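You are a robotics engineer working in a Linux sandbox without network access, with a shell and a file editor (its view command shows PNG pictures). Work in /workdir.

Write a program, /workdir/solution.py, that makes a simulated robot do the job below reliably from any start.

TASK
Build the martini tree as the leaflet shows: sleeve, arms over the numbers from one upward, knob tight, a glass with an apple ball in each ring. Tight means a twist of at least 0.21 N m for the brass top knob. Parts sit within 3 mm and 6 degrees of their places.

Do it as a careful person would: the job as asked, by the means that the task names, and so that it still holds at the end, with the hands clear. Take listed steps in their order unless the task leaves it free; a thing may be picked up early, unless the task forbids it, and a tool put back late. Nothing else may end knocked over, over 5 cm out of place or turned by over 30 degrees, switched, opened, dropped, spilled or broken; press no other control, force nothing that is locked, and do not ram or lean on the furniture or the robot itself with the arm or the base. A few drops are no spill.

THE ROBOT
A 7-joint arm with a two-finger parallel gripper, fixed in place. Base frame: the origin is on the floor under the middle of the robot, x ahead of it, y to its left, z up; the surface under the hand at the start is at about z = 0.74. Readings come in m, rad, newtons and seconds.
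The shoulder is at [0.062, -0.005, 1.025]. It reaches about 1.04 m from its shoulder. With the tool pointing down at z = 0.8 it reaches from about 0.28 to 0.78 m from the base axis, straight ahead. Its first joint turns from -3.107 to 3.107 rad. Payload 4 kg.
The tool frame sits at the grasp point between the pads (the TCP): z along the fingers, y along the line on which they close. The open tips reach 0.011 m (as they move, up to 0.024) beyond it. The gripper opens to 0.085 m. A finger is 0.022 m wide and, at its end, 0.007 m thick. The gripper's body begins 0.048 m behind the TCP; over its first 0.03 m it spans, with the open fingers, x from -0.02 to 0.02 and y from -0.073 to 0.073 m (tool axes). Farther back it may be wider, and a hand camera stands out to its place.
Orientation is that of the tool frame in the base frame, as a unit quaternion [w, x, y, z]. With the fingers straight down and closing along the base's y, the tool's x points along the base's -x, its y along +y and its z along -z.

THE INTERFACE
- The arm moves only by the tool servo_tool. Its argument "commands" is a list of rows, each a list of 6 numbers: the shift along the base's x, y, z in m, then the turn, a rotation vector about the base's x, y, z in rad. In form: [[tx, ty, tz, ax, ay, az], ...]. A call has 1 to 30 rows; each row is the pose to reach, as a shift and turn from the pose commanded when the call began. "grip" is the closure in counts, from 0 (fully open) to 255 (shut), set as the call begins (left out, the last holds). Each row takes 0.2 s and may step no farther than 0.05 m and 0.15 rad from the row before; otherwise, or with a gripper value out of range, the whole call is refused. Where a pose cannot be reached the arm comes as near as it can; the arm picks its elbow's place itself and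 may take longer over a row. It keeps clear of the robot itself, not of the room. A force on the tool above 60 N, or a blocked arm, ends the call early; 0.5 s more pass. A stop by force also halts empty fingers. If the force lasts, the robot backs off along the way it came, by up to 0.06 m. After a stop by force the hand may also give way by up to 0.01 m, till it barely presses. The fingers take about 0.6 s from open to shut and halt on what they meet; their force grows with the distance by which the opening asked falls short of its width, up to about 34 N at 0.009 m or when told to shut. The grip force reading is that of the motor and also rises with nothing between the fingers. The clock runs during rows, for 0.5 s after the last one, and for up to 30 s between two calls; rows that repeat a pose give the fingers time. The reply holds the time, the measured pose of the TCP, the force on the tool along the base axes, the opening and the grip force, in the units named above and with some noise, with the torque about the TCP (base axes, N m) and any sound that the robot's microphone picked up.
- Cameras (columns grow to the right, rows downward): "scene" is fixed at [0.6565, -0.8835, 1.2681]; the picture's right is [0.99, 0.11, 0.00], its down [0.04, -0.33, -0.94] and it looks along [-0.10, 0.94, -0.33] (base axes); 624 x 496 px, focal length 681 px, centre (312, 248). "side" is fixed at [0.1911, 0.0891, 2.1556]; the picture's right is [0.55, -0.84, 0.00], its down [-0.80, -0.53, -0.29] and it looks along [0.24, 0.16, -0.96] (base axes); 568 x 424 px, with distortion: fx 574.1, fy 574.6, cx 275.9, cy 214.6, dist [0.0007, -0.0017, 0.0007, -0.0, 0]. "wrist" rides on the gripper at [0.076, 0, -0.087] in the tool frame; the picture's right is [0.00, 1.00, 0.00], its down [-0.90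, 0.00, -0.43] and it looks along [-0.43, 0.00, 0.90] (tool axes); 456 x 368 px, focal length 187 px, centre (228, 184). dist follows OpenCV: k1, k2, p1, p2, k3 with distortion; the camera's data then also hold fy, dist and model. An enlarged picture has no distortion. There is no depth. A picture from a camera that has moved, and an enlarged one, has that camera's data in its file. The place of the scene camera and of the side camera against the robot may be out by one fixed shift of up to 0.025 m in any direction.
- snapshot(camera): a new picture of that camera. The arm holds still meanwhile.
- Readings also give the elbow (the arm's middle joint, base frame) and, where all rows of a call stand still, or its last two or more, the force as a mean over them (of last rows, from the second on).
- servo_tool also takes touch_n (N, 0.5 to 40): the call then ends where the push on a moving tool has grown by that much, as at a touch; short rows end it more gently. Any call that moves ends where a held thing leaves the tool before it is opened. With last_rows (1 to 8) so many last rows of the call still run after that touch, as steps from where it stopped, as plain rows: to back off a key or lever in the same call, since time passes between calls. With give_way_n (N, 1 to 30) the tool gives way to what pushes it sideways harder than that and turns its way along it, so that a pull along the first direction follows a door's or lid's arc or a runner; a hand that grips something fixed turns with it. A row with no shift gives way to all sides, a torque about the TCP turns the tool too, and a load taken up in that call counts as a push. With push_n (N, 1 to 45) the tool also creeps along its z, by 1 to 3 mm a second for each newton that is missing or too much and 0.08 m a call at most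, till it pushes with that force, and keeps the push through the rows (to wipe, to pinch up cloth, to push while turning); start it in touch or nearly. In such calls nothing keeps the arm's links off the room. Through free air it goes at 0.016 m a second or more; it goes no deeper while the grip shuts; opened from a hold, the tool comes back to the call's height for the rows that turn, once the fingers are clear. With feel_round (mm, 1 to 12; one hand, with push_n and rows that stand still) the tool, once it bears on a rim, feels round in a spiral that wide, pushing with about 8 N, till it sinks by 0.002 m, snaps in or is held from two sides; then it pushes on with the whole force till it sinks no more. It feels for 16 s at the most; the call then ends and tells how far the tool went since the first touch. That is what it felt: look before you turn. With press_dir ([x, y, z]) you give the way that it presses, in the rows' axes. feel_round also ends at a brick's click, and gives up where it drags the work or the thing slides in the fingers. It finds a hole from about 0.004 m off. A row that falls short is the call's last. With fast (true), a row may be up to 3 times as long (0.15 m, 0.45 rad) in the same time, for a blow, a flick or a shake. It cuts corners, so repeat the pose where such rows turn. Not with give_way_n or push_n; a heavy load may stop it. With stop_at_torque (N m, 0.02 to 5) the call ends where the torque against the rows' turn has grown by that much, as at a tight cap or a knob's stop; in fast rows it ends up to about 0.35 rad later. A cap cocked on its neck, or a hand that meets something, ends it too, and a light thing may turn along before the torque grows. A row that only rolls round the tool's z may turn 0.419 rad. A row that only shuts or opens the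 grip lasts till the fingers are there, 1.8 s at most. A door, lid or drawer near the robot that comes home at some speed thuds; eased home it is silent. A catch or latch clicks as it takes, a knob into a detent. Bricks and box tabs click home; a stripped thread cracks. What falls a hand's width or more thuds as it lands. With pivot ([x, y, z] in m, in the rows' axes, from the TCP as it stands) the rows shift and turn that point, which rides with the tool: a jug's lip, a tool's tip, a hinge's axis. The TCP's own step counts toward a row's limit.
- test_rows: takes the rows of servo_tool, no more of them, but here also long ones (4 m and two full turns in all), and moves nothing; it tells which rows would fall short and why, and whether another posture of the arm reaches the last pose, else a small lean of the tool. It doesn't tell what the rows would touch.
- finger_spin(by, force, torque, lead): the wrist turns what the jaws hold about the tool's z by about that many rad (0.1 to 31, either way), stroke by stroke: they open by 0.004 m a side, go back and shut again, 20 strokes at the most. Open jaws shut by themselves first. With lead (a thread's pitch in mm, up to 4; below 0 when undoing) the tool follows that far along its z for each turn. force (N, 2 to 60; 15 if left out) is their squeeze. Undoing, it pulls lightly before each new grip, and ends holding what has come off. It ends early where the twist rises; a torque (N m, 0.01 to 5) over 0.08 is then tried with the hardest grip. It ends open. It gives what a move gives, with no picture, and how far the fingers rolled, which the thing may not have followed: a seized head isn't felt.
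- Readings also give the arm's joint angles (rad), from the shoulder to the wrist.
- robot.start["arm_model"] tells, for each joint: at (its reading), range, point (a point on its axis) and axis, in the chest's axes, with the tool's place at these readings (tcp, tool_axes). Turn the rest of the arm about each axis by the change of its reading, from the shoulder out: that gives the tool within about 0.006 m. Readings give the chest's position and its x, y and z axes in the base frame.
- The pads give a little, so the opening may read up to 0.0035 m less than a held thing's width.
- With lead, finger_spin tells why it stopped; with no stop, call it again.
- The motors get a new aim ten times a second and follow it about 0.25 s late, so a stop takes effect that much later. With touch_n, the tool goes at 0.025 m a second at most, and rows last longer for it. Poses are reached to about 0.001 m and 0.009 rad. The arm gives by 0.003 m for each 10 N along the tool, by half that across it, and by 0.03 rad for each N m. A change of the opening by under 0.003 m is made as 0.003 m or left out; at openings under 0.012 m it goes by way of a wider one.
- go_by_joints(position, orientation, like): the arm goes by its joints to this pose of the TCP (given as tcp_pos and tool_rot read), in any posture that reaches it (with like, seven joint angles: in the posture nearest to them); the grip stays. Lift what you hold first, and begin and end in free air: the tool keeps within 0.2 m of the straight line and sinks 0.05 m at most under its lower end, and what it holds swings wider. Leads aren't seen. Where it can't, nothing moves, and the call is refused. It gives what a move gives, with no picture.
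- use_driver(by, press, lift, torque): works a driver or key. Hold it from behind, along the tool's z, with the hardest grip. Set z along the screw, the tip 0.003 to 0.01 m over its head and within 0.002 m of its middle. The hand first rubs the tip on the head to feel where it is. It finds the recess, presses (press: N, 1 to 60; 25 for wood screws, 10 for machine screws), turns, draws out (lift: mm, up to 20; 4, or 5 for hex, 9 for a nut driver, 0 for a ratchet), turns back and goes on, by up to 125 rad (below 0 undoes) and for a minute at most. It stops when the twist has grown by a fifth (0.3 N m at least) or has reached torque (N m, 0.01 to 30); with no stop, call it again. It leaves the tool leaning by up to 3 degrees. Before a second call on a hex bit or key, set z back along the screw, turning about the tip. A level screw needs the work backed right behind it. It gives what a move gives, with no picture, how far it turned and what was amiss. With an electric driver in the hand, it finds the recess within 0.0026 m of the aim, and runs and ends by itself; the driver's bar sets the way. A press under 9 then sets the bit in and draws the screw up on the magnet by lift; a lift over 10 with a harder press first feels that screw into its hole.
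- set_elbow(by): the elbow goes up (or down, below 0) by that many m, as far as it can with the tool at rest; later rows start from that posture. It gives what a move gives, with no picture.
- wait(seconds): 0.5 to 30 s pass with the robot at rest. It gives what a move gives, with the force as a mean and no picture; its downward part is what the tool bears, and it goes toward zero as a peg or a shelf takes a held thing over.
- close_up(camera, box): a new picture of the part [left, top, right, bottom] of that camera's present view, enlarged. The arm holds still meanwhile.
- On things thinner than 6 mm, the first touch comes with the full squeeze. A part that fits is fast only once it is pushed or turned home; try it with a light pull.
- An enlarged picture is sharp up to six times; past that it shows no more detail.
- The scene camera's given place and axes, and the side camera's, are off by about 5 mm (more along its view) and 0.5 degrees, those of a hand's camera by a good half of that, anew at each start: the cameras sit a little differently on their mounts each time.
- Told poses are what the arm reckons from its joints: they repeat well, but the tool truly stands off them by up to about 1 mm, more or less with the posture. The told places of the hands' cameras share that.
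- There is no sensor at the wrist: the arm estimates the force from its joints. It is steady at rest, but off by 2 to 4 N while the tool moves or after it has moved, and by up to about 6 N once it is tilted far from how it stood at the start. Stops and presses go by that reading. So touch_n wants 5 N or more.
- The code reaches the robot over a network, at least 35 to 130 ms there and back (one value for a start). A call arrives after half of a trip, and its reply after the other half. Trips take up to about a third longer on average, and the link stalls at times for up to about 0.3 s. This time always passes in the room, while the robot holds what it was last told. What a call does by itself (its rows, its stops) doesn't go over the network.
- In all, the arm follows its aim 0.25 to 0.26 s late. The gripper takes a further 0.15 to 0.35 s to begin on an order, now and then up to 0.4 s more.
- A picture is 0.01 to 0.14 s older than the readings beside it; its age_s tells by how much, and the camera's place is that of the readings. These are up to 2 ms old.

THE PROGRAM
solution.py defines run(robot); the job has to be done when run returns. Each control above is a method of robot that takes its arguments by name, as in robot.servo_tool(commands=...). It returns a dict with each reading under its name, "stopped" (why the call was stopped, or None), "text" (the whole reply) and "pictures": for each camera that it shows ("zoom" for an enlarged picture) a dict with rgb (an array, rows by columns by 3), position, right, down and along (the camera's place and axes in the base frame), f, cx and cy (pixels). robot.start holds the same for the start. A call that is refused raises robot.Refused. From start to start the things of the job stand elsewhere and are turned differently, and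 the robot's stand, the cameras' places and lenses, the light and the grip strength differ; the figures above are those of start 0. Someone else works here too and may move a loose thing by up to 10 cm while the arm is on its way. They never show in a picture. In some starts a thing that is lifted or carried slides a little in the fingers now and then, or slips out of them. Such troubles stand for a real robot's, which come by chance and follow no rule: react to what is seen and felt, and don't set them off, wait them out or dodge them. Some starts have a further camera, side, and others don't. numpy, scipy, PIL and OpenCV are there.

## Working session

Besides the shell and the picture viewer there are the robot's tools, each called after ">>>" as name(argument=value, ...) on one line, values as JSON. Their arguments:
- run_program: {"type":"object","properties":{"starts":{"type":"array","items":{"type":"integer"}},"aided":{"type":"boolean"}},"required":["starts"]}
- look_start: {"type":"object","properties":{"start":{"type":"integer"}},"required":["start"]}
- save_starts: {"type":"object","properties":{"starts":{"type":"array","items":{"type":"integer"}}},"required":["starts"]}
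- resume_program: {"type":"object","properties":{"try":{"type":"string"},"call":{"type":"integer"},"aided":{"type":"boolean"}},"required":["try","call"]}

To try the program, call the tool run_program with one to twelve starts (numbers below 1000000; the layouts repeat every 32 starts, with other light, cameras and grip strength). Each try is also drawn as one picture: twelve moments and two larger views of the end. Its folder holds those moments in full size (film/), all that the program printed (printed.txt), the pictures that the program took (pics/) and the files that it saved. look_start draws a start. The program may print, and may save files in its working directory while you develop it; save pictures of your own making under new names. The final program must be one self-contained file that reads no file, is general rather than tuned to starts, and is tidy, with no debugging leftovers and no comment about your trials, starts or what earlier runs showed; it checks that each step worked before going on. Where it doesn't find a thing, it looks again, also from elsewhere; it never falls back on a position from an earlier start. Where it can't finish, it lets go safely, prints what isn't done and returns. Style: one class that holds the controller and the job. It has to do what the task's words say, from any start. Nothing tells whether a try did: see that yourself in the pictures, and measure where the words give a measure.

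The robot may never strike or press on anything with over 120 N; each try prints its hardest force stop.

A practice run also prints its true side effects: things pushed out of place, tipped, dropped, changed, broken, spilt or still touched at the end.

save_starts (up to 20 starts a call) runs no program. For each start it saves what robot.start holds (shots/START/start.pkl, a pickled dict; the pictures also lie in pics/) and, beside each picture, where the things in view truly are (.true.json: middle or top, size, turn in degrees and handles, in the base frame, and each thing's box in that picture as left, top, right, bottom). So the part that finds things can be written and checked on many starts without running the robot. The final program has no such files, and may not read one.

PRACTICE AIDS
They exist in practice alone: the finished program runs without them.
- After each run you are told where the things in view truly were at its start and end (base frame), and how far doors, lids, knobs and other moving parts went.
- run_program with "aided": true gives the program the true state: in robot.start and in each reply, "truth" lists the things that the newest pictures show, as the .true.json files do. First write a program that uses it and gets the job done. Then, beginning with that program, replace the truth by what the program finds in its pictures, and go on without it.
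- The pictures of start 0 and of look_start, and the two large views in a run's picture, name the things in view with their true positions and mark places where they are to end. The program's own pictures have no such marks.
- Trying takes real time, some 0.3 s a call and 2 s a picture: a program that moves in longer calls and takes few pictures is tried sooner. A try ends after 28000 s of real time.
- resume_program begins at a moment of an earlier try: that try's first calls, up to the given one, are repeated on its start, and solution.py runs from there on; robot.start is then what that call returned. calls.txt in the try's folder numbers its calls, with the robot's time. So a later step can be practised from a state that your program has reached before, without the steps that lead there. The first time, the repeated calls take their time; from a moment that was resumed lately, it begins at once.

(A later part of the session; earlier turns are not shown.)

```bash
cd /workdir && cat dev/p2_see.py
```

```text
def edge_field(image):
    """The colour gradient with its angle doubled, so that it has no sign, and the level of its noise."""
    smooth = cv2.GaussianBlur(image, (0, 0), 0.7)
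    dx, dy = (cv2.Sobel(smooth, cv2.CV_32F, *order, scale=0.125) for order in ((1, 0), (0, 1)))
    field = np.dstack([(dx * dx - dy * dy).sum(2), 2 * (dx * dy).sum(2)])
    strength = np.sqrt(norm(field, axis=2, keepdims=True)) + 1e-6
    return field / strength, 1.0 + 3 * float(np.percentile(strength[::3, ::3], 30))


def edge_planes(view):
    """At half size, for each of eight directions: how much more of an edge is near than for the others."""
    strength = norm(view.edges, axis=2) + 1e-6
    clear = strength ** 2 / (strength ** 2 + view.noise ** 2)
    planes = []
    for angle in np.arange(8) * np.pi / 4:
        aligned = np.maximum(view.edges @ np.float32([np.cos(angle), np.sin(angle)]) / strength, 0) ** 2
        near = cv2.dilate(cv2.blur(clear * aligned, (3, 3)), np.ones((3, 3)))
        planes.append(cv2.GaussianBlur(near, (0, 0), 1.0)[::2, ::2])
    planes = 100 * (planes - np.mean(planes, 0))
    return np.pad(planes.astype(np.int8), ((0, 0), (MARGIN, MARGIN), (MARGIN, MARGIN)))


def normals_of(view, edges):
    """Pixels and normals in a view of points with tangents."""
    pixels = project(view, edges[..., :3])
    return pixels, unit(project(view, edges[..., :3] + 1e-4 * edges[..., 3:]) - pixels)[..., ::-1] * (-1, 1)


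def nearest_edges(view, pixels, normals, reach):
    """The offset along each normal to the most likely edge within reach, and how clear that edge is."""
    step = max(0.5, reach / 12)
    offsets = step * np.arange(-np.ceil(reach / step) - 1, np.ceil(reach / step) + 2)
    along = np.array([-1.2, 0, 1.2])[:, None] * (normals[:, None, ::-1] * (-1, 1))
    grid = pixels[:, None, None] + offsets[:, None, None] * normals[:, None, None] + along[:, None]
    doubled = np.c_[normals[:, 0] ** 2 - normals[:, 1] ** 2, 2 * normals[:, 0] * normals[:, 1]]
    field = sample(view.edges, grid).mean(2)
    slope = np.maximum(np.einsum("ijk,ik->ij", field, doubled), 0) ** 3 / ((field ** 2).sum(2) + 1e-6)
    before, here, after = slope[:, :-2], slope[:, 1:-1], slope[:, 2:]
    weight = np.sqrt(here) * (here >= before) * (here > after) * np.exp(-(offsets[1:-1] / reach) ** 2)
    best = np.arange(len(pixels)), weight.argmax(1)
    between = 0.5 * (before - after)[best] / np.minimum((before - 2 * here + after)[best], -1e-6)
    strength = here[best] * (weight[best] > 0)
    return offsets[1:-1][best[1]] + step * between.clip(-1, 1), strength ** 2 / (strength ** 2 + view.noise ** 2)


def placed(frame, edges):
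    return np.concatenate([carry(frame, edges[..., :3]), edges[..., 3:] @ frame[:3, :3].T], -1)


def visible_outline(view, kind, frame, others=()):
    """The edges of a part that a view shows, in the part's frame."""
    eye = view.camera[:3, 3]
    if not in_sight(view, carry(frame, cloud(kind)[::12])).any():
        return np.zeros((0, 6))
    edges = outline(kind, carry(inv(frame), eye))
    edges = edges[in_sight(view, carry(frame, edges[:, :3]))]
    for other in others:
        if not solid(other.kind, carry(inv(other.pose) @ frame, [MIDDLE[kind]])).any():  # else a ball in its glass
            ends = carry(inv(other.pose) @ frame, edges[:, :3])
            rays = unit(carry(inv(other.pose), eye) - ends)
            size, towards = norm(cloud(other.kind) - MIDDLE[other.kind], axis=1).max(), MIDDLE[other.kind] - ends
            near = norm(np.cross(towards, rays), axis=1) < size
            steps = ((towards * rays).sum(1)[near, None] + np.arange(-size, size, 0.003)).clip(0.002)
            near[near] = solid(other.kind, ends[near, None] + steps[..., None] * rays[near, None], -0.0003).any(1)
            edges = edges[~near]
    return edges


def adjust(sights, spread, reaches, start=0):
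    """The unknowns, each within its spread, that lay outlines on the edges in pictures, and how well they do.

    A sight is a view, outline points, a function of the unknowns that gives the pose of the outline, and
    the play: how far the arm's own error may have moved that one view.  The score is the share of the
    outlines that shows as an edge, less what chance would give.
    """
    sights = [sight for sight in sights if len(sight[1]) > 3]
    count = len(spread)
    spread = np.r_[spread, np.repeat([sight[3] + 1e-7 for sight in sights], 2)]
    unknowns = np.zeros(len(spread))
    unknowns[:count] = start

    def drawn(number):
        view, edges, frame_of, _ = sights[number]
        edges = placed(frame_of(unknowns[:count]), edges)
        pixels, normals = normals_of(view, edges)
        per_metre = view.focal / norm(edges[:, :3].mean(0) - view.camera[:3, 3])
        return pixels, pixels + per_metre * unknowns[count + 2 * number:][:2], normals, per_metre

    for reach in reaches if sights else ():
        rows, offsets, weights, scales = [], [], [], []
        for number, (view, edges, frame_of, _) in enumerate(sights):
            plain, pixels, normals, per_metre = drawn(number)
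            offset, clear = nearest_edges(view, pixels, normals, max(1.5, reach * per_metre))
            moved = [project(view, carry(frame_of(near), edges[:, :3]))
                     for near in unknowns[:count] + 1e-5 * np.eye(count)]
            rows.append(np.c_[((moved - plain) * normals).sum(2).T / 1e-5,
                              np.kron(np.eye(len(sights))[number], per_metre * normals)])
            offsets.append(offset)
            weights.append(clear)
            scales.append(np.full(len(edges), max(0.45, reach * per_metre / 4)))
        rows, offsets, weights, scales = map(np.concatenate, (rows, offsets, weights, scales))
        step = np.zeros(len(spread))
        for widen in (3, 2, 1, 1):
            robust = 0.15 * weights / (scales ** 2 + ((offsets - rows @ step) / widen) ** 2)
            step = np.linalg.solve(rows.T @ (robust[:, None] * rows) + np.diag(spread ** -2.0),
                                   rows.T @ (robust * offsets) - unknowns * spread ** -2.0)
        unknowns += step
    shown = [np.zeros(10)]
    for number, sight in enumerate(sights):
        _, pixels, normals, per_metre = drawn(number)
        along, across = (nearest_edges(sight[0], pixels, way, max(1.5, 0.0005 * per_metre))[1]
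                         for way in (normals, normals[:, ::-1] * (-1, 1)))
        shown.append(along - across)
    return unknowns[:count], np.concatenate(shown).mean()


def fit(kind, expected, views, stages, others, start=np.zeros(6)):
    """Lays a part's outline on the views, in stages that each give the spread of shift and turn, and the reaches."""
    def frame_of(unknowns):
        return shifted(expected, unknowns[:3], unknowns[3:], carry(expected, PIVOT[kind] * UP))

    play = 0.0004 * any(norm(view.tool - views[0].tool) > 0.05 for view in views)
    spread, reaches = stages[-1]
    for spread, reaches in [*stages, (spread, (min(reaches) + 2 * play, min(reaches), 0.0005))]:
        sights = [(view, visible_outline(view, kind, frame_of(start), others), frame_of, play) for view in views]
        start, score = adjust(sights, np.array(spread), reaches, start)
    return Record(pose=frame_of(start), score=score, expected=expected, change=start)


def best_fit(kind, expected, views, spread, reach, others):
    """The best fit near any of the expected poses, of which the first is the most likely.

    As a fit can catch on the wrong one of two close edges, it is tried in several ways and from several places.
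    """
    def merit(found):
        return found.score - 0.004 * ((found.change / spread) ** 2).sum() - 0.08 * (found.expected is not first)

    first, *further = expected
    narrow, wide = (spread, (0.001, 0.0007)), (spread, np.geomspace(reach, 0.001, 5))
    untilted = np.minimum(spread, (1, 1, 1, 0.001, 0.001, 1)), wide[1]
    ways = [(first, [narrow]), (first, [untilted, narrow])] + [(frame, [wide, narrow]) for frame in (first, *further)]
    best = max((fit(kind, frame, views, stages, others) for frame, stages in ways), key=merit)
    hops = np.c_[0.0016 * heading(np.arange(6) * 60 * DEG) @ views[0].camera[:3, :3].T, np.zeros((6, 3))]
    rivals = [fit(kind, best.expected, views, [narrow], others, best.change + hop) for hop in hops]
    return max([best] + rivals, key=merit)


def resting_poses(kind, ways):
    """The poses of a part that lies on level ground in one of these ways, with its middle over the origin."""
    poses = []
    for roll, pitch, count in ways:
        lying = turn("y", pitch * DEG) @ turn("x", roll * DEG) @ pose(-np.array(MIDDLE[kind]))
        lying[2, 3] -= carry(lying, cloud(kind))[:, 2].min()
        poses.extend(turn("z", 2 * np.pi * np.arange(count) / count) @ lying)
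    return np.array(poses)


def scan(kind, rests, spots, views):
    """For each spot on the ground and each resting pose, how well the part would suit the views there."""
    scores, counts = np.zeros((len(spots), len(rests)), np.float32), np.full((len(spots), 1), 0.3, np.float32)
    size = 0.042 if kind in ("glass", "sleeve") else 0.07  # within a patch all spots share one perspective
    _, patches = np.unique(np.c_[np.floor(spots[:, :2] / size), spots[:, 2]], axis=0, return_inverse=True)
    lift = np.median(rests[:, 2] @ np.r_[MIDDLE[kind], 1]) * UP
    for view in views:
        seen = in_sight(view, spots + lift, border=15, margin=0.004)
        planes = view.planes = edge_planes(view) if view.planes is None else view.planes
        strides = np.array([1, planes.shape[2], planes[0].size])
        for patch in np.unique(patches[seen]):
            members = np.flatnonzero(seen & (patches == patch))
            centre = spots[members].mean(0)
            looks = np.rint(4 * unit(view.camera[:3, 3] - centre - lift) @ rests[:, :3, :3]).astype(int)
            edges = np.array([sketch(kind, *look) for look in looks.tolist()])
            edges = (edges.reshape(len(rests), -1, 3) @ np.swapaxes(rests[:, :3, :3], 1, 2)).reshape(edges.shape)
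            edges[..., :3] += rests[:, None, :3, 3] + centre
            pixels, normals = normals_of(view, edges)
            offsets = np.rint((pixels - project(view, centre + lift)) / 2).clip(1 - MARGIN, MARGIN - 1)
            directions = np.rint(np.arctan2(normals[..., 1], normals[..., 0]) * 8 / np.pi) % 8
            steps = (np.dstack([offsets, directions]) @ strides).astype(np.int32)
            origins = ((np.rint(project(view, spots[members] + lift) / 2) + MARGIN) @ strides[:2]).astype(np.int32)
            totals = planes.take(steps.T[:, :, None] + origins).sum(0, dtype=np.int16)
            scores[members] += totals.T / (100 * len(steps.T))
            counts[members] += 1
    scores /= counts
    return scores


def grid(centre, half, step, height=TABLE):
    """Rows and columns of points in a level square."""
    across = np.arange(-half, half, step)
    return np.dstack(np.broadcast_arrays(centre[0] + across[None], centre[1] + across[:, None], height))


def oblong(centre, outward, depth, width):
    """Points in a level oblong that reaches so far outward and so far sideways from its centre, both ways."""
    offsets = list(product(np.linspace(-depth, depth, 9), np.linspace(-width, width, 15)))
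    return centre + np.array(offsets) @ (outward, np.cross(UP, outward))


def colours(views, points):
    """The median colour of points over the views that show them; nan where none does."""
    flat = points.reshape(-1, 3)
    layers, counts = np.full((len(views),) + flat.shape, np.nan, np.float32), np.zeros(len(flat), int)
    for layer, view in zip(layers, views):
        seen = in_sight(view, flat, margin=0.003)
        layer[seen] = sample(view.image, project(view, points)).reshape(-1, 3)[seen]
        counts += seen
    layers.sort(0)
    return layers[[(counts - 1) // 2, counts // 2], np.arange(len(flat))].mean(0).reshape(points.shape)


def dark_disc(view):
    """The pose of the base, but for fifths of a turn, from a disc darker than all around it."""
    points = grid(view.camera[:3, 3], 0.7, 0.004, TABLE + DISC)
    light = np.log(colours([view], points).mean(2) + 10)
    contrasts = []
    for x, y, _ in heading(np.arange(24) * 15 * DEG):
        inner, outer = (np.roll(light, (-round(y * cells), -round(x * cells)), (0, 1)) for cells in (17, 22))
        contrasts.append(np.nan_to_num(outer - inner, nan=-0.3).clip(-0.3, 0.5))
    contrast = cv2.GaussianBlur(np.mean(contrasts, 0), (0, 0), 1) * (norm(points[..., :2], axis=2) > 0.25)
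    if contrast.max() < 0.33:
        raise Mishap("saw no dark disc")
    return turned_to_marks(pose(points.reshape(-1, 3)[contrast.argmax()] - DISC * UP), [view], 0)


def turned_to_marks(base, views, least=0.12):
    """The pose of the base, turned so that its five marks lie on the light lines, if the views show those clearly."""
    angles = np.arange(-144, 1296) * DEG / 4
    points = carry(base, np.linspace(0.022, 0.039, 12)[:, None, None] * heading(angles) + DISC * UP)
    light = np.log([colours([view], points).mean(2) + 10 for view in views])
    ridges = np.nan_to_num(light - np.maximum(np.roll(light, 24, 2), np.roll(light, -24, 2))).clip(0, 0.6)
    ridges = gaussian_filter1d(ridges.sum(0).reshape(-1, 288).mean(0), 3, mode="wrap")
    return base @ turn("z", angles[ridges.argmax()] * (ridges.max() > least))


def calibrate(base, views):
    """The pose of the base and the error of the camera's told place that suit the views best, and the score."""
    def seen_from(view, unknowns):
        camera = view.told @ shifted(error, unknowns[6:9], unknowns[9:])
        return view.camera @ inv(camera) @ shifted(base, unknowns[:3], unknowns[3:6])

    error = np.eye(4)
    spread = np.array([0.01, 0.01, 0.0006, 0.0003, 0.0003, 0.1] + [0.004] * 3 + [0.006] * 3)
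    for reaches in ((0.012, 0.008, 0.006, 0.004, 0.003, 0.002), (0.003, 0.002, 0.001, 0.0005)):
        sights = [(view, visible_outline(view, "base", base), partial(seen_from, view), 0.0005) for view in views]
        found, score = adjust(sights, spread, reaches)
        base, error = shifted(base, found[:3], found[3:6]), shifted(error, found[6:9], found[9:])
        for view in views:
            view.camera = view.told @ error
    return base, error, score


def finger_offset(views):
    """Where the views show the fingers, as a shift from the told tool frame."""
    fits = []
    for start in 0.0015 * np.array(list(product((-1, 0, 1), (-1, 0, 1), (0,)))):
        sights = [(view, pad_edges(view.opening), lambda shift, view=view: view.tool @ pose(start + shift), 0)
                  for view in views]
        shift, score = adjust(sights, np.full(3, 0.002), (0.002, 0.0015, 0.001, 0.001, 0.0005, 0.0005))
        fits.append((score, start + shift))
    return max(fits, key=lambda found: found[0])[1]


def read_numbers(base, views):
    """The angles in the base's frame at which the numbers one to five stand, and how sure that is."""
    def standard(patch):
        patch = cv2.GaussianBlur(np.nan_to_num(patch, nan=np.nanmedian(patch)), (0, 0), 1.5)
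        return unit((patch - patch.mean()).ravel())

    bitmaps = np.float32([[[mark == "#" for mark in row] for row in digit.split()] for digit in DIGITS])
    digits = [standard(np.pad(cv2.resize(bitmap, (30, 44)), ((4, 4), (7, 7)))) for bitmap in bitmaps]
    square = np.dstack(np.broadcast_arrays(-np.arange(-25.5, 26)[:, None], -np.arange(-21.5, 22), 0)) * 0.0005
    angles, readings = 72 * DEG * np.arange(5), []
    for upward in 36 * DEG * np.arange(10):
        squares = np.vstack([carry(base @ pose(0.056 * heading(angle) + DISC * UP) @ turn("z", upward), square)
                             for angle in angles])
        patches = [standard(patch) for patch in np.split(colours(views, squares).mean(2), 5)]
        likeness = np.array(digits) @ np.array(patches).T
        numbers, places = linear_sum_assignment(likeness, maximize=True)
        readings.append((likeness[numbers, places].mean(), angles[places]))
    return max(readings, key=lambda reading: reading[0])[::-1]


def chroma(colour, grey):
    """How much redder than green and how much yellower than blue a colour is, compared with a grey."""
    red, green, blue = np.moveaxis(np.log((colour + 4) / (grey + 4)), -1, 0)
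    return red - green, green - blue


def table_grey(views, base):
    """The colour of the table round the base."""
    around = colours(views, carry(base, np.linspace(0.08, 0.095, 4)[:, None, None] * heading(np.arange(90) * 4 * DEG)))
    return np.nanmedian(around.reshape(-1, 3), axis=0)


def find_boards(views, base):
    """The two wooden boards next to the base."""
    points = grid(base[:3, 3], 0.6, 0.003, TABLE + BOARD)
    redder, yellower = chroma(colours(views, points), table_grey(views, base))
    wood = cv2.morphologyEx(((redder > -0.05) & (yellower > 0.22)).astype(np.uint8), cv2.MORPH_CLOSE, np.ones((3, 3)))
    cv2.drawContours(wood, cv2.findContours(wood, cv2.RETR_EXTERNAL, cv2.CHAIN_APPROX_SIMPLE)[0], -1, 1, cv2.FILLED)
    wood = cv2.morphologyEx(wood, cv2.MORPH_OPEN, cv2.getStructuringElement(cv2.MORPH_ELLIPSE, (27, 27)))
    boards = []
    for contour in cv2.findContours(wood, cv2.RETR_EXTERNAL, cv2.CHAIN_APPROX_NONE)[0]:
        border = points[contour[:, 0, 1], contour[:, 0, 0]]
        centre, size, angle = cv2.minAreaRect(border[:, :2].astype(np.float32))
        if 0.1 < min(size) < 0.3 and 0.2 < max(size) < 0.5:
            frame = pose([*centre, TABLE]) @ turn("z", angle * DEG)
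            border = carry(inv(frame), border)[:, :2]
            nearest = np.c_[size / np.float64(-2) - border, border - size / np.float64(2)].argmax(1)
            low, high = np.reshape([np.median(border[nearest == side, side % 2]) for side in range(4)], (2, 2))
            boards.append(Record(pose=frame @ pose([*(low + high) / 2, 0]), half=(high - low) / 2 + 0.002))
    return sorted(boards, key=lambda board: norm(board.pose[:3, 3] - base[:3, 3]))[:2]


def find_table(views, base, boards):
    """The outline of as much of the table as the views show."""
    points = grid(base[:3, 3], 0.9, 0.008)
    plain = abs(sum(chroma(colours(views, points), table_grey(views, base)))) < 0.08
    plain |= norm(points - base[:3, 3], axis=2) < 0.12
    for board in boards:
        plain |= (abs(carry(inv(board.pose), points)[..., :2]) < board.half + 0.03).all(2)
    _, parts = cv2.connectedComponents(cv2.morphologyEx(plain.astype(np.uint8), cv2.MORPH_OPEN, np.ones((5, 5))))
    return cv2.convexHull(points[parts == parts[len(parts) // 2, len(parts) // 2], :2].astype(np.float32))[:, 0]


def within(border, points, margin=0.0):
    """Whether points lie over the convex hull of a border, farther inside than the margin."""
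    sides = ConvexHull(border[:, :2]).equations
    return (points[:, :2] @ sides[:, :2].T + sides[:, 2]).max(1) < -margin


def fence(table):
    """Points that wall in the space over the table and between it and the robot."""
    posts = np.vstack([table, 0.3 * heading(np.arange(12) * 30 * DEG)[:, :2]])
    posts = posts[ConvexHull(posts).vertices]
    posts = np.vstack([np.linspace(a, b, int(norm(a - b) / 0.025) + 2) for a, b in zip(posts, np.roll(posts, 1, 0))])
    posts = posts[norm(posts, axis=1) > 0.33]
    return np.vstack([np.c_[posts, np.full(len(posts), height)] for height in np.arange(TABLE, 1.6, 0.03)])


def busy(views, points):
    """Whether most of the views that show a point, and two at least, show some edge near it."""
    edged, shown = np.zeros((2, len(points)))
    for view in views:
        density = cv2.blur((norm(view.edges, axis=2) > 2 * view.noise).astype(np.float32), (41, 41))
        seen = in_sight(view, points, margin=0.003)
        columns, rows = project(view, points[seen]).astype(int).T
        edged[seen] += density[rows, columns] > 0.02
        shown += seen
    return (shown > 1) & (edged > 0.6 * shown)


def bare_table(views, base, table, grey):
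    """Points on the table, each with its distance from the nearest place that is not bare."""
    points = grid(base[:3, 3], 0.7, 0.01)
    flat = points.reshape(-1, 3)
    bare = (abs(chroma(colours(views, points), grey)[0]) < 0.05).ravel() & ~busy(views, flat) & within(table, flat)
    room = 0.01 * cv2.distanceTransform(bare.reshape(points.shape[:2]).astype(np.uint8), cv2.DIST_L2, 5) + 0.01
    return np.c_[flat, room.ravel()][bare]


def has_its_colour(kind, colour, grey):
    """Tells a knob and a ball from other round things of their size."""
    redder, yellower = chroma(colour, grey)
    return {"knob": (redder > 0) & (yellower > 0.38), "ball": redder < 0.085}.get(kind, True)


def search(kind, tries, views, spots, known, ways, thorough):
    """Fits of a part at its likeliest spots, apart from the known things; the best first.

    At each spot it tries the likeliest way to lie; a thorough search tries the other ways as well.
    """
    rests = resting_poses(kind, ways)
    axes = rests[:, :3, [0 if kind == "arm" else 2, 2]]
    scores, found = scan(kind, rests, spots, views), []
    while len(found) < tries and scores.max(initial=0) > 0.15:
        spot, rest = np.unravel_index(scores.argmax(), scores.shape)
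        alike = norm(axes - axes[rest], axis=1).max(1) < (0.5 if thorough else np.inf)
        scores[np.ix_(norm(spots - spots[spot], axis=1) < (0.03 if thorough else 0.012), alike)] = 0
        thing = Record(kind=kind, pose=pose(spots[spot]) @ rests[rest])
        if not any(overlap(thing, other) for other in known):
            for reaches in ((0.005, 0.004, 0.003, 0.002), (0.002, 0.001)):
                fitted = fit(kind, thing.pose, views, [([0.003] * 3 + [0.15] * 3, reaches)], known)
                thing.pose, thing.score = fitted.pose, fitted.score
            found.append(thing)
    return sorted(found, key=lambda thing: -thing.score)


def features_of(view):
    """The place of a view's camera, the rays to its features and their looks; searched in strips, to save memory."""
    light, pixels, looks = cv2.cvtColor(view.image, cv2.COLOR_RGB2GRAY), [], []
    for left in range(0, light.shape[1], 456):
        keys, described = cv2.SIFT_create(1100).detectAndCompute(light[:, left:left + 480], None)
        pixels += [(key.pt[0] + left, key.pt[1]) for key in keys]
        looks += list(described) if keys else []
    rays = np.c_[(np.reshape(pixels, (-1, 2)) - view.centre) / view.focal, np.ones(len(pixels))]
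    return view.camera[:3, 3], unit(rays @ view.camera[:3, :3].T), np.array(looks)


def matched_points(views):
    """Points in space where features of two views match and their rays meet."""
    matcher, found = cv2.BFMatcher(), [np.zeros((0, 3))]
    features = [seen for seen in map(features_of, views) if len(seen[1]) > 2]
    for (eye, rays, looks), (other_eye, other_rays, other_looks) in combinations(features, 2):
        pairs = [(best.queryIdx, best.trainIdx) for best, second in matcher.knnMatch(looks, other_looks, k=2)
                 if best.distance < 0.8 * second.distance]
        if pairs:
            first, second = rays[[pair[0] for pair in pairs]], other_rays[[pair[1] for pair in pairs]]
            across = np.cross(first, second)
            depth = (np.cross(other_eye - eye, second) * across).sum(1) / ((across ** 2).sum(1) + 1e-9)
            good = (abs(unit(across) @ (other_eye - eye)) < 0.002) & (norm(across, axis=1) > 0.15) & (depth > 0.1)
            found.append(eye + depth[good, None] * first[good])
    return np.vstack(found)


def find_leaflets(views, random):
    """Points that cover the leaning leaflets and close off the room behind them."""
    points = matched_points(views)
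    points = points[(points[:, 2] > TABLE + 0.02) & (points[:, 2] < TABLE + 0.4)]
    covers = []
    while len(points) > 25:
        picks = points[random.integers(len(points), size=(1500, 3))]
        normals = unit(np.cross(picks[:, 1] - picks[:, 0], picks[:, 2] - picks[:, 0]))
        near = abs(normals @ points.T - (normals * picks[:, 0]).sum(1)[:, None]) < 0.003
        near &= (cdist(picks.mean(1), points) < 0.35) & (abs(abs(normals[:, 2:]) - 0.5) < 0.35)
        sheet = points[near[near.sum(1).argmax()]]
        points = points[~near[near.sum(1).argmax()]]
        sheet = sheet[cKDTree(sheet).query(sheet, 6)[0][:, -1] < 0.04]
        if len(sheet) < 25:
            break
        centre = sheet.mean(0)
        _, spreads, axes = np.linalg.svd(sheet - centre, full_matrices=False)
        if spreads[1] < 0.025 * np.sqrt(len(sheet)):
            continue
        sideways = unit(np.cross(axes[2], UP))
        upward = np.cross(sideways, axes[2])
        left, right = np.sort((sheet - centre) @ sideways)[[0, -1]]
        top = max(((sheet - centre) @ upward).max() + 0.03, (TABLE + 0.28 - centre[2]) / upward[2])
        lengths = np.arange((TABLE - centre[2]) / upward[2], top, 0.008)
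        widths = np.arange(left - 0.028, right + 0.032, 0.008)
        face = centre + widths[:, None, None] * sideways + lengths[:, None] * upward
        rim = np.vstack([face[0], face[-1], face[:, -1]])[::2]
        covers.append(np.vstack([*face, *np.linspace(rim, rim * (1, 1, 0) + TABLE * UP, 14)]))
    return covers
```

```bash
cd /workdir && cat dev/p1_head.py; cat dev/see.py; ls runs/042_start47 | grep surv | head -40; du -sh runs/* | tail -22; df -h /workdir | tail -1
```

```text
"""Builds the martini tree: sleeve, five arms, knob, five glasses and five apple balls.

Everything is found with the hand camera by fitting the parts' outlines to its pictures.  Grips and
routes are planned against what was seen, and every step is looked at before the next one begins.
Lengths are in metres, poses are 4 x 4 matrices in the base frame.
"""
from contextlib import suppress
from functools import lru_cache, partial
from itertools import combinations, islice, product
from types import SimpleNamespace as Record

import cv2
import numpy as np
from numpy.linalg import inv, norm
from scipy.ndimage import gaussian_filter1d
from scipy.optimize import linear_sum_assignment
from scipy.spatial import ConvexHull, cKDTree
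from scipy.spatial.distance import cdist
from scipy.spatial.transform import Rotation

DEG = np.pi / 180
UP = np.array([0.0, 0.0, 1.0])

# The room and the kit.  A part's origin is the middle of its underside (a ball's is its centre).
TABLE, BOARD = 0.740, 0.008
DISC, SHOULDER, ROD_TOP, ROD_FLAT, BORE_FLAT = 0.0145, 0.2205, 0.237, 0.0069, 0.00723
SLEEVE, HUB, HUB_RADIUS = 0.070, 0.028, 0.014
RING_AT, RING_INNER, RING_OUTER, RING_TOP, BAR = 0.085, 0.0205, 0.0245, 0.008, 0.0045
RIM, RIM_RADIUS, GLASS_WAIST, BALL, BALL_SEAT = 0.085, 0.028, 0.073, 0.011, 0.0635
PITCH_MM, TIGHT = 1.25, 0.21
ASKEW = 3.5 * DEG  # a glass that leans more is set into its ring again
CROWN = 0.125  # the tree needs this much room round its rod
KIT = {"arm": 5, "sleeve": 1, "glass": 5, "ball": 5, "knob": 1}
STEPS = [(kind, number) for kind in ("sleeve", "arm", "knob", "glass", "ball") for number in range(KIT[kind])]
SURE = {"base": 0.5, "arm": 0.62, "sleeve": 0.55, "glass": 0.46, "ball": 0.5, "knob": 0.55}  # least score of a fit
PROFILES = {  # (radius, height) of the turned shapes
    "base": [(0.0746, 0), (0.0745, DISC - 0.0005)],
    "sleeve": [(HUB_RADIUS, 0), (HUB_RADIUS, SLEEVE)],
    "arm": [(HUB_RADIUS, 0), (HUB_RADIUS, HUB)],
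    "knob": [(0.012, 0), (0.012, 0.013), (0.015, 0.016), (0.01485, 0.028), (0.007, 0.0335), (0, 0.035)],
    "glass": [(0.019, 0), (0.019, 0.002), (0.005, 0.005), (0.003, 0.009), (0.003, 0.045), (RIM_RADIUS, RIM)],
    "ball": [(BALL * np.cos(a), BALL * np.sin(a)) for a in np.linspace(-np.pi / 2, np.pi / 2, 9)],
}
DIGITS = (".###.. ####.. ..##.. ..##.. ..##.. ..##.. ..##.. ######",  # the numbers on the base, row by row
          ".####. ##..## ....## ...##. ..##.. .##... ##.... ######",
          ".####. ##..## ....## ..###. ....## ....## ##..## .####.",
          "...##. ..###. ..###. .#.##. ##.##. ###### ...##. ...##.",
          "###### ##.... ##.... #####. ....## ....## ##..## .####.")
MIDDLE = {"base": (0, 0, DISC), "sleeve": (0, 0, SLEEVE / 2), "arm": (0.0475, 0, 0.008),
          "knob": (0, 0, 0.018), "glass": (0, 0, 0.05), "ball": (0, 0, 0)}
PIVOT = {"base": DISC, "sleeve": SLEEVE / 2, "arm": HUB / 2, "knob": 0.018, "glass": GLASS_WAIST, "ball": 0}  # of a fit
# Ways to lie on level ground: roll and pitch in degrees, and the number of headings.
USUAL = {"arm": [(0, 0, 72)], "sleeve": [(0, 0, 1), (0, 90, 36)], "glass": [(0, 0, 1), (0, 84, 60)],
         "ball": [(0, 0, 1)], "knob": [(0, 0, 1), (0, 90, 30), (0, 77, 20), (0, 110, 20), (0, 138, 16)]}
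UNUSUAL = {"arm": [(0, 11, 60), (0, -12, 60), (17, 0, 60), (-17, 0, 60), (180, 11, 60), (90, -7, 60), (-90, -7, 60)],
           "sleeve": [(0, 82, 36), (0, 12, 12)], "glass": [(0, 180, 1), (0, 77, 60), (0, 91, 60), (0, 12, 12)],
           "knob": [(0, 124, 18), (0, 160, 10), (0, 180, 1), (0, 20, 8)]}
PARKED = {"arm": [(0, 0, 18), (90, -7, 8), (-90, -7, 8), (180, 11, 8)], "sleeve": [(0, 0, 1), (0, 180, 1), (0, 90, 12)],
          "glass": [(0, 0, 1), (0, 84, 12)], "ball": [(0, 0, 1)], "knob": [(0, 0, 1), (0, 90, 12)]}
ON_ITS_RING = {"arm": [(0, 58, 18), (0, 72, 18)]}  # halfway in turning over an arm that lies upside down


class Mishap(Exception):
    """A step did not go as planned; it is worth another try."""


class NoWay(Mishap):
    """The arm cannot get to a pose; another pose may do."""


# ---------------------------------------------------------------------------------------- geometry

def pose(origin=(0, 0, 0), axes=None):
    result = np.zeros(np.shape(origin)[:-1] + (4, 4)) + np.eye(4)
    result[..., :3, 3] = origin
    if axes is not None:
        result[..., :3, :3] = axes
    return result


def turn(axis, angle):
    """Pose or poses turned about the axis "x", "y" or "z"."""
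    i, j = {"x": (1, 2), "y": (2, 0), "z": (0, 1)}[axis]
    result = np.zeros(np.shape(angle) + (4, 4)) + np.eye(4)
    result[..., i, i] = result[..., j, j] = np.cos(angle)
    result[..., j, i] = np.sin(angle)
    result[..., i, j] = -np.sin(angle)
    return result


def shifted(start, shift=(0, 0, 0), twist=(0, 0, 0), about=None):
    """The pose after a shift and a turn about a point (its origin unless given), in base axes."""
    about = start[:3, 3] if about is None else about
    return pose(about + shift, cv2.Rodrigues(np.array(twist, float))[0]) @ pose(-about) @ start


def difference(start, end):
    """Shift and rotation vector that lead from one pose to the other."""
    return np.r_[end[:3, 3] - start[:3, 3], Rotation.from_matrix(end[:3, :3] @ start[:3, :3].T).as_rotvec()]


def carry(frame, points):
    return np.asarray(points) @ frame[:3, :3].T + frame[:3, 3]


def unit(vectors):
    return vectors / (norm(vectors, axis=-1, keepdims=True) + 1e-12)


def heading(angle):
    return np.stack([np.cos(angle), np.sin(angle), np.zeros_like(angle)], -1)


# ------------------------------------------------------------------------------------------ shapes

def circle(radius, height, x=0.0, gap=0.0):
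    """Points and tangents, side by side, round a level circle."""
    angles = np.linspace(gap, 2 * np.pi - gap, int(np.clip(radius * 3500, 16, 120)), endpoint=False)
    return np.c_[radius * heading(angles) + (x, 0, height), heading(angles + np.pi / 2)]


def line(start, end, step=0.0018):
    start, end = np.array(start, float), np.array(end, float)
    count = int(np.clip(norm(end - start) / step, 2, 40))
    share = (np.arange(count)[:, None] + 0.75) / (count + 0.5)
    return np.c_[start + share * (end - start), np.tile(unit(end - start), (count, 1))]


def corners(flat, height):
    """Corners of the pentagon that has a flat towards x."""
    return heading((36 + 72 * np.arange(5)) * DEG) * flat / np.cos(36 * DEG) + height * UP


def pentagon(flat, height):
    points = corners(flat, height)
    return np.vstack([line(points[i - 1], points[i], 0.0012) for i in range(5)])


def flanks(profile, eye):
    """The lines along which the eye grazes a turned shape."""
    lines = [np.zeros((0, 6))]
    for (r0, z0), (r1, z1) in zip(profile, profile[1:]):
        cosine = (r0 + (r1 - r0) / (z1 - z0) * (eye[2] - z0)) / (norm(eye[:2]) + 1e-9)
        if abs(cosine) < 0.95 and z1 - z0 > 0.0025:
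            for side in (-1, 1):
                out = heading(np.arctan2(eye[1], eye[0]) + side * np.arccos(cosine))
                lines.append(line(r0 * out + z0 * UP, r1 * out + z1 * UP))
    return np.vstack(lines)


def solid(kind, points, skin=0.0002):
    """Whether points in a part's frame lie in it, deeper than the skin."""
    x, y, z = np.moveaxis(points, -1, 0)
    radii, heights = np.transpose(PROFILES[kind])
    radius = np.hypot(x, y)
    across = radius * np.cos((np.arctan2(y, x) + 36 * DEG) % (72 * DEG) - 36 * DEG)
    inside = (radius < np.interp(z, heights, radii) - skin) & (z > heights[0] + skin) & (z < heights[-1] - skin)
    if kind in ("sleeve", "arm") and skin < 0.001:
        inside &= across > BORE_FLAT + skin / 4
    if kind == "arm":
        ring = np.hypot(x - RING_AT, y)
        flat = (abs(y) < BAR - skin) & (x > 0.012) & (x < RING_AT - RING_INNER - skin)
        flat |= (ring > RING_INNER + skin) & (ring < RING_OUTER - skin)
        inside |= flat & (z > skin) & (z < RING_TOP - skin)
    if kind == "base":
        inside |= (z > 0) & np.where(z < SHOULDER - skin, across < ROD_FLAT - skin,
                                     (radius < 0.004 - skin) & (z < ROD_TOP - 0.001))
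    return inside


def outline(kind, eye):
    """Points and tangents on the edges of a part that an eye at this place in its frame sees."""
    profile = PROFILES[kind]
    if kind == "ball":
        facing = Rotation.align_vectors(eye, UP)[0].as_matrix()
        rim = circle(BALL * np.sqrt(1 - (BALL / norm(eye)) ** 2), BALL ** 2 / norm(eye))
        return np.c_[rim[:, :3] @ facing.T, rim[:, 3:] @ facing.T]
    if kind == "glass":
        edges = [circle(0.019, 0.001), flanks(profile[3:5], eye)]
        unhidden = [circle(RIM_RADIUS, RIM), circle(0.0264, RIM)[::2], flanks(profile[4:], eye)]
        if eye[2] - 0.047 > 0.9 * norm(eye[:2]):  # the bottom of the bowl shows
            unhidden += [circle(0.0041, 0.0466), circle(0.0022, 0.0467)]
    else:
        edges, unhidden = [flanks(profile, eye)] + [circle(*corner) for corner in profile[:4]], []
    if kind in ("sleeve", "arm"):
        edges += [pentagon(BORE_FLAT, height) for _, height in profile]
    if kind == "knob":
        edges.append(circle(0.0043, 0))
    if kind == "arm":
        for height in (0, RING_TOP):
            edges += [circle(radius, height, RING_AT, 0.3)[::2] for radius in (RING_INNER, RING_OUTER)]
            edges += [line((0.015, y, height), (0.06, y, height)) for y in (-BAR, BAR)]
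    if kind == "base":
        edges += [pentagon(ROD_FLAT, SHOULDER), circle(0.003, ROD_TOP)]
        edges += [line(top - 0.06 * UP, top, 0.003) for top in corners(ROD_FLAT, SHOULDER)]
        for angle in 72 * DEG * np.arange(5):
            marks = carry(turn("z", angle), [(x, y, DISC) for y in (-0.00095, 0.00095) for x in (0.0193, 0.0407)])
            edges += [line(*marks[:2]), line(*marks[2:])]
    edges = np.vstack(edges)
    steps = np.r_[np.linspace(0.0006, 0.03, 24), np.linspace(0.036, 0.24 if kind == "base" else 0.09, 18)]
    rays = edges[:, None, :3] + steps[:, None] * unit(eye - edges[:, :3])[:, None]
    hidden = solid(kind, rays).any(1)
    if kind == "knob" and eye[2] > 0.04:  # from above it shows no creases, only its contour
        hidden |= solid(kind, 2 * edges[:, None, :3] - rays).any(1)
    return np.vstack([edges[~hidden]] + unhidden)


@lru_cache(maxsize=None)
def sketch(kind, x, y, z):
    """A fixed number of outline points for an eye in the rounded direction x, y, z."""
    edges = outline(kind, 0.45 * unit(np.array([x, y, z + 0.01])) + MIDDLE[kind])
    return edges[np.linspace(0, len(edges) - 1, 64).astype(int)]


@lru_cache(maxsize=None)
def cloud(kind):
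    """Points on the surface of a part, for the planning of moves."""
    profile = np.array(PROFILES[kind])
    if kind == "base":
        profile = np.r_[profile, [(0.0085, DISC), (0.0085, SHOULDER), (0.004, SHOULDER), (0.004, ROD_TOP)]]
    if kind in ("sleeve", "arm"):
        profile = np.r_[profile, [(0.008, profile[-1, 1])]]
    length = np.r_[0, np.cumsum(norm(np.diff(profile, axis=0), axis=1))]
    along = np.union1d(length, np.arange(0, length[-1], 0.004))
    rings = zip(*(np.interp(along, length, column) for column in profile.T))
    points = [circle(radius, height)[::1 if radius > 0.04 else 2, :3] for radius, height in rings]
    if kind == "arm":
        for height in (0, RING_TOP):
            points.append(circle(RING_OUTER, height, RING_AT)[::2, :3])
            points += [line((0.012, y, height), (0.062, y, height), 0.003)[:, :3] for y in (-BAR, BAR)]
    return np.vstack(points)


def middle(thing):
    return carry(thing.pose, MIDDLE[thing.kind])


def surface(thing):
    return carry(thing.pose, cloud(thing.kind))


def without(things, *these):
    return [thing for thing in things if not any(thing is this for this in these)]


@lru_cache(maxsize=16)
def search_tree(poses, kinds, fixtures):
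    """A search tree over the surfaces of parts and further points; poses and points come as bytes."""
    parts = [carry(frame, cloud(kind)) for frame, kind in zip(np.frombuffer(poses).reshape(-1, 4, 4), kinds)]
    return cKDTree(np.vstack(parts + [np.frombuffer(fixtures).reshape(-1, 3), SHOULDER_AT]), balanced_tree=False)


def overlap(first, second):
    """Whether two things, as they were seen, reach too far into each other to be both there."""
    return norm(middle(first) - middle(second)) < 0.15 and any(
        solid(one.kind, carry(inv(one.pose), np.vstack([surface(other), middle(other)])), 0.003).any()
        for one, other in ((first, second), (second, first)))


# -------------------------------------------------------------------------------- the hand and arm

OPEN = 0.085
FOREARM = 0.075  # the room that the forearm needs round its middle line
POINT_DOWN = turn("y", np.pi)
SHOULDER_AT, LINKS = np.array([0.06, 0.0, 1.025]), (0.4208, 0.3144, 0.3095)
JOINT_LIMITS = np.array([3.054, 2.199, 3.054, 2.53, 3.054, 2.042, 3.054])
SWIVELS = np.array([0, -15, 15, -30, 30, -50, 50] * 2) * DEG


def fingertip(opening):
    """How far the fingers reach beyond the TCP."""
    return np.sqrt(0.0571 ** 2 - (opening / 2 - 0.0055) ** 2) - 0.0326


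def hand_blocks(opening):
    """The hand as rows of x0, x1, y0, y1, z0, z1 and corner radius, in the tool frame with y mirrored."""
    y, tip = opening / 2, fingertip(opening)
    return np.array([
        (-0.011, 0.011, y, y + 0.008, tip - 0.038, tip, 0),                    # pad
        (-0.009, 0.009, y, y + 0.014, tip - 0.040, tip - 0.012, 0),            # back of the finger
        (-0.0195, 0.0195, y + 0.001, y + 0.016, tip - 0.058, tip - 0.040, 0),  # inner knuckle
        (-0.015, 0.015, y + 0.012, y + 0.033, tip - 0.060, tip - 0.038, 0),    # outer knuckle
        (-0.02, 0.02, -0.01, min(y + 0.047, 0.075), -0.100, -0.048, 0),        # palm and links
        (-0.0375, 0.0375, -0.0375, 0.0375, -0.250, -0.088, 0.0375),            # housing
        (-0.048, 0.048, -0.048, 0.048, -0.360, -0.250, 0.048),                 # wrist
        (-0.053, -0.029, -0.016, 0.016, -0.123, -0.085, 0),                    # connector box
        (0.060, 0.096, -0.016, 0.016, -0.122, -0.089, 0),                      # camera
        (0.030, 0.070, -0.010, 0.010, -0.140, -0.108, 0),                      # its bracket
        (0.030, 0.075, -0.047, 0.047, -0.170, -0.142, 0),                      # the arm's sensor head
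    ])


def hand_corners(opening):
    """The corners of the hand's blocks, with a fourth column of ones."""
    return np.array([(x, side * block[3], z, 1) for block in hand_blocks(opening)
                     for x, z, side in product(block[0:2], block[4:6], (-1, 1))])


def pad_edges(opening):
    """The edges of the two pads that the hand camera sees against the background."""
    tip, edges = fingertip(opening), []
    for side in (-1, 1):
        y = side * (opening / 2 + 0.00012)
        edges += [line((-0.011, y, tip - 0.034), (-0.011, y, tip - 0.008), 0.0007),
                  line((-0.005, y, tip), (0.005, y, tip), 0.0005),
                  line((0.0087, y + side * 0.002, tip), (0.0087, y + side * 0.005, tip), 0.0003)]
    return np.vstack(edges)


def hand_distance(points, opening):
    """Distance to the hand of points given in the tool frame."""
    blocks = hand_blocks(opening)
    low, high, rounding = blocks[:, 0:6:2], blocks[:, 1:6:2], blocks[:, 6]
    mirrored = np.c_[points[:, 0], abs(points[:, 1]), points[:, 2]][:, None]
    x, y, z = np.moveaxis(np.maximum(low - mirrored, mirrored - high), -1, 0)
    across = np.hypot(np.maximum(x + rounding, 0), np.maximum(y + rounding, 0)) - rounding
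    return np.hypot(np.maximum(across, 0), np.maximum(z, 0)).min(1)


def behind_hand(eye, points, opening, margin):
    """Whether the fingers or the palm hide these points from the eye; all in the tool frame."""
    blocks = hand_blocks(opening)[:5]
    low, high = blocks[:, 0:6:2] - margin, blocks[:, 1:6:2] + margin
    hidden, rays = np.zeros(len(points), bool), points - eye
    near = rays[:, 0] * (0.03 - eye[2]) < rays[:, 2] * (0.015 + margin - eye[0])
    for mirror in ((1, 1, 1), (1, -1, 1)):
        first, second = ((side - eye * mirror) / (rays[near, None] * mirror + 1e-9) for side in (low, high))
        enters, leaves = np.minimum(first, second).max(2), np.maximum(first, second).min(2)
        hidden[near] |= ((enters < leaves) & (enters < 1) & (leaves > 0)).any(1)
    return hidden


def forward(joints):
    """Elbow, wrist centre and tool pose for joint angles."""
    q = np.moveaxis(np.asarray(joints), -1, 0)
    elbow = pose(SHOULDER_AT) @ turn("z", q[0]) @ turn("y", q[1]) @ pose(LINKS[0] * UP)
    wrist = elbow @ turn("z", -q[2]) @ turn("y", q[3]) @ pose(LINKS[1] * UP)
    tool = wrist @ turn("z", -q[4]) @ turn("y", q[5]) @ turn("z", np.pi - q[6]) @ pose(LINKS[2] * UP)
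    return elbow[..., :3, 3], wrist[..., :3, 3], tool


def inverse(tools):
    """Joint angles for tool poses: one set for each swivel of the elbow and each flip of the wrist."""
    tools = np.asarray(tools)[..., None, :, :]
    upper, lower, hand = LINKS
    wrist = tools[..., :3, 3] - hand * tools[..., :3, 2] - SHOULDER_AT
    span, out = np.clip(norm(wrist, axis=-1, keepdims=True), 0.15, upper + lower - 1e-5), unit(wrist)
    up = unit(UP - out * out[..., 2:])
    along = (span ** 2 + upper ** 2 - lower ** 2) / (2 * span)
    bulge = np.cos(SWIVELS)[:, None] * up + np.sin(SWIVELS)[:, None] * np.cross(out, up)
    elbow = along * out + np.sqrt(upper ** 2 - along ** 2) * bulge
    q1, q2 = np.arctan2(elbow[..., 1], elbow[..., 0]), np.arccos(np.clip(elbow[..., 2] / upper, -1, 1))
    axes = turn("z", q1) @ turn("y", q2)
    forearm = np.einsum("...ji,...j->...i", axes[..., :3, :3], unit(span * out - elbow))
    q3, q4 = -np.arctan2(forearm[..., 1], forearm[..., 0]), np.arccos(np.clip(forearm[..., 2], -1, 1))
    rest = np.swapaxes(axes @ turn("z", -q3) @ turn("y", q4), -1, -2) @ tools @ turn("z", np.pi)
    flip = np.repeat([1, -1], len(SWIVELS) // 2)
    q5 = -np.arctan2(flip * rest[..., 1, 2], flip * rest[..., 0, 2])
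    q7 = -np.arctan2(flip * rest[..., 2, 1], -flip * rest[..., 2, 0])
    return np.stack([q1, q2, q3, q4, q5, flip * np.arccos(np.clip(rest[..., 2, 2], -1, 1)), q7], -1)


def mast_distance(joints):
    """How far the middle line of the arm keeps from the robot's own mast and the head on it."""
    elbow, wrist, tool = forward(joints)
    points = np.concatenate([np.linspace(SHOULDER_AT, elbow, 4), np.linspace(elbow, wrist, 4)[1:],
                             np.linspace(wrist, tool[..., :3, 3], 4)[1:]])
    mast = norm(points[..., :2] - (-0.06, 0.18), axis=-1) - 0.03
    head = norm(np.maximum(abs(points - (-0.04, 0.18, 1.515)) - (0.11, 0.10, 0.045), 0), axis=-1)
    return np.minimum(mast, head).min(0)


def postures(paths, current):
    """For each path of tool poses: the best joint angles along it and their cost (inf: out of reach)."""
    if len(paths) > 100:  # in batches, to save memory
        batches = [postures(paths[first:first + 100], current) for first in range(0, len(paths), 100)]
        return map(np.concatenate, zip(*batches))
    q = inverse(paths)
    room = JOINT_LIMITS - abs(q)
    room[..., 1] = np.minimum(room[..., 1], q[..., 1] + 0.05)
    room[..., 2] = 2.0 - abs(q[..., 2])
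    room[..., 3] = np.minimum(room[..., 3], q[..., 3] - 0.1)
    room[..., 5] = np.minimum(room[..., 5], abs(q[..., 5]) - 0.1)
    room = room.min(1)
    cost = 0.6 * abs(SWIVELS) + 3 * np.maximum(0.45 - room, 0).sum(-1) + 0.06 * abs(q[:, 0] - current).sum(-1)
    cost += 0.4 * (q[:, 0, :, 5] < 0) + 0.3 * abs(q[:, 0, :, 2])
    from_mast = mast_distance(q).min(1)
    cost += 30 * np.maximum(0.11 - from_mast, 0)
    cost[(room.min(-1) < 0.12) | (from_mast < 0.065) | (abs(np.diff(q, axis=1)) > 1.2).any((1, 3))] = np.inf
    best, index = cost.argmin(1), np.arange(len(q))
    return q[index, :, best], cost[index, best]


# ---------------------------------------------------------------------------------------- pictures

MARGIN = 100  # blank pixels round the edge planes


def project(view, points):
    """Column and row of points in a view."""
    local = (points - view.camera[:3, 3]) @ view.camera[:3, :3]
    return view.focal * local[..., :2] / np.maximum(local[..., 2:], 1e-3) + view.centre


def in_sight(view, points, border=3, margin=0.001):
    """Whether points are in the picture and not behind the hand."""
    pixels = project(view, points)
    seen = ((pixels > border) & (pixels < np.array(view.image.shape[1::-1]) - 1 - border)).all(1)
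    local = inv(view.tool)
    seen[seen] = ~behind_hand(carry(local, view.camera[:3, 3]), carry(local, points[seen]), view.opening, margin)
    return seen


def sample(image, pixels):
    """Interpolated values of an image at an array of columns and rows."""
    flat = pixels.reshape(1, -1, 2).astype(np.float32)
    values = [cv2.remap(image, flat[:, first:first + 30000], None, cv2.INTER_LINEAR, borderMode=cv2.BORDER_REPLICATE)
              for first in range(0, flat.shape[1], 30000)]
    return np.hstack(values).reshape(pixels.shape[:-1] + image.shape[2:])

#!/usr/bin/env python3
# see.py RUN n n n ... : montage of measure overlays (red: fitted)
exec(open('/workdir/dev/lib.py').read())
import pickle
def seen(run,n):
    d=pickle.load(open(glob.glob(f'/workdir/runs/{run}'+('/' if os.path.isdir(f'/workdir/runs/{run}') else '*/')+(f'see{int(n):03d}' if str(n).isdigit() else n)+'.pkl')[0],'rb')); d['image']=cv2.imdecode(d['image'],1).astype(np.float32); v=Record(**d); v.edges,v.noise=edge_field(v.image); v.image=v.image.astype(np.uint8); v.planes=None
    v.others=[Record(kind=k,pose=p) for k,p in getattr(v,'others',[])]; return v
def overlay(v,frame=None,scale=1.0,kind=None,label=''):
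    im=cv2.resize(bgr(v),None,fx=scale,fy=scale,interpolation=cv2.INTER_CUBIC); frame=v.after if frame is None else frame
    e=visible_outline(v,kind or v.kind,frame,v.others)
    for u in project(v,carry(frame,e[:,:3])): cv2.circle(im,(int(((u[0]+.5)*scale-.5)*8),int(((u[1]+.5)*scale-.5)*8)),8,(0,0,255),-1,cv2.LINE_AA,3)
    cv2.putText(im,label,(4,16),0,0.5,(255,0,0),1); return im
if __name__=='__main__':
    run=sys.argv[1]; ns=[]
    for a in sys.argv[2:]: ns+=list(range(int(a.split('-')[0]),int(a.split('-')[-1])+1))
    cols=4 if len(ns)>6 else 3 if len(ns)>2 else 2; sc={4:1.0,3:1.35,2:2.0}[cols]
    mont([overlay(v,scale=sc,label=f'{n} {v.kind} {v.score:.2f}') for n in ns for v in [seen(run,n)]],cols)
surv1046_0.pkl
surv1046_1.pkl
surv1046_2.pkl
surv1046_3.pkl
surv1046_4.pkl
surv1046_5.pkl
surv1046_6.pkl
surv1046_7.pkl
surv1046_8.pkl
surv1046_9.pkl
surv109_0.pkl
surv109_1.pkl
surv109_2.pkl
surv109_3.pkl
surv109_4.pkl
surv109_5.pkl
surv109_6.pkl
surv109_7.pkl
surv109_8.pkl
surv109_9.pkl
surv1193_0.pkl
surv1193_1.pkl
surv1193_2.pkl
surv1193_3.pkl
surv1193_4.pkl
surv1193_5.pkl
surv1193_6.pkl
surv1193_7.pkl
surv1193_8.pkl
surv1193_9.pkl
surv1282_0.pkl
surv1282_1.pkl
surv1282_2.pkl
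surv1282_3.pkl
surv1282_4.pkl
surv1282_5.pkl
surv1282_6.pkl
surv1282_7.pkl
surv1282_8.pkl
surv1282_9.pkl
1.3M	runs/040_start59
1.3M	runs/040_start63
35M	runs/041_start64
35M	runs/041_start68
38M	runs/041_start71
28M	runs/041_start77
31M	runs/041_start80
36M	runs/041_start83
48M	runs/041_start88
41M	runs/041_start91
38M	runs/041_start94
35M	runs/041_start95
136M	runs/042_start120
162M	runs/042_start33
123M	runs/042_start35
144M	runs/042_start38
120M	runs/042_start40
119M	runs/042_start42
146M	runs/042_start43
129M	runs/042_start44
928M	runs/042_start47
186M	runs/042_start50
/dev/vda        252G  4.7G   77G   6% /
```

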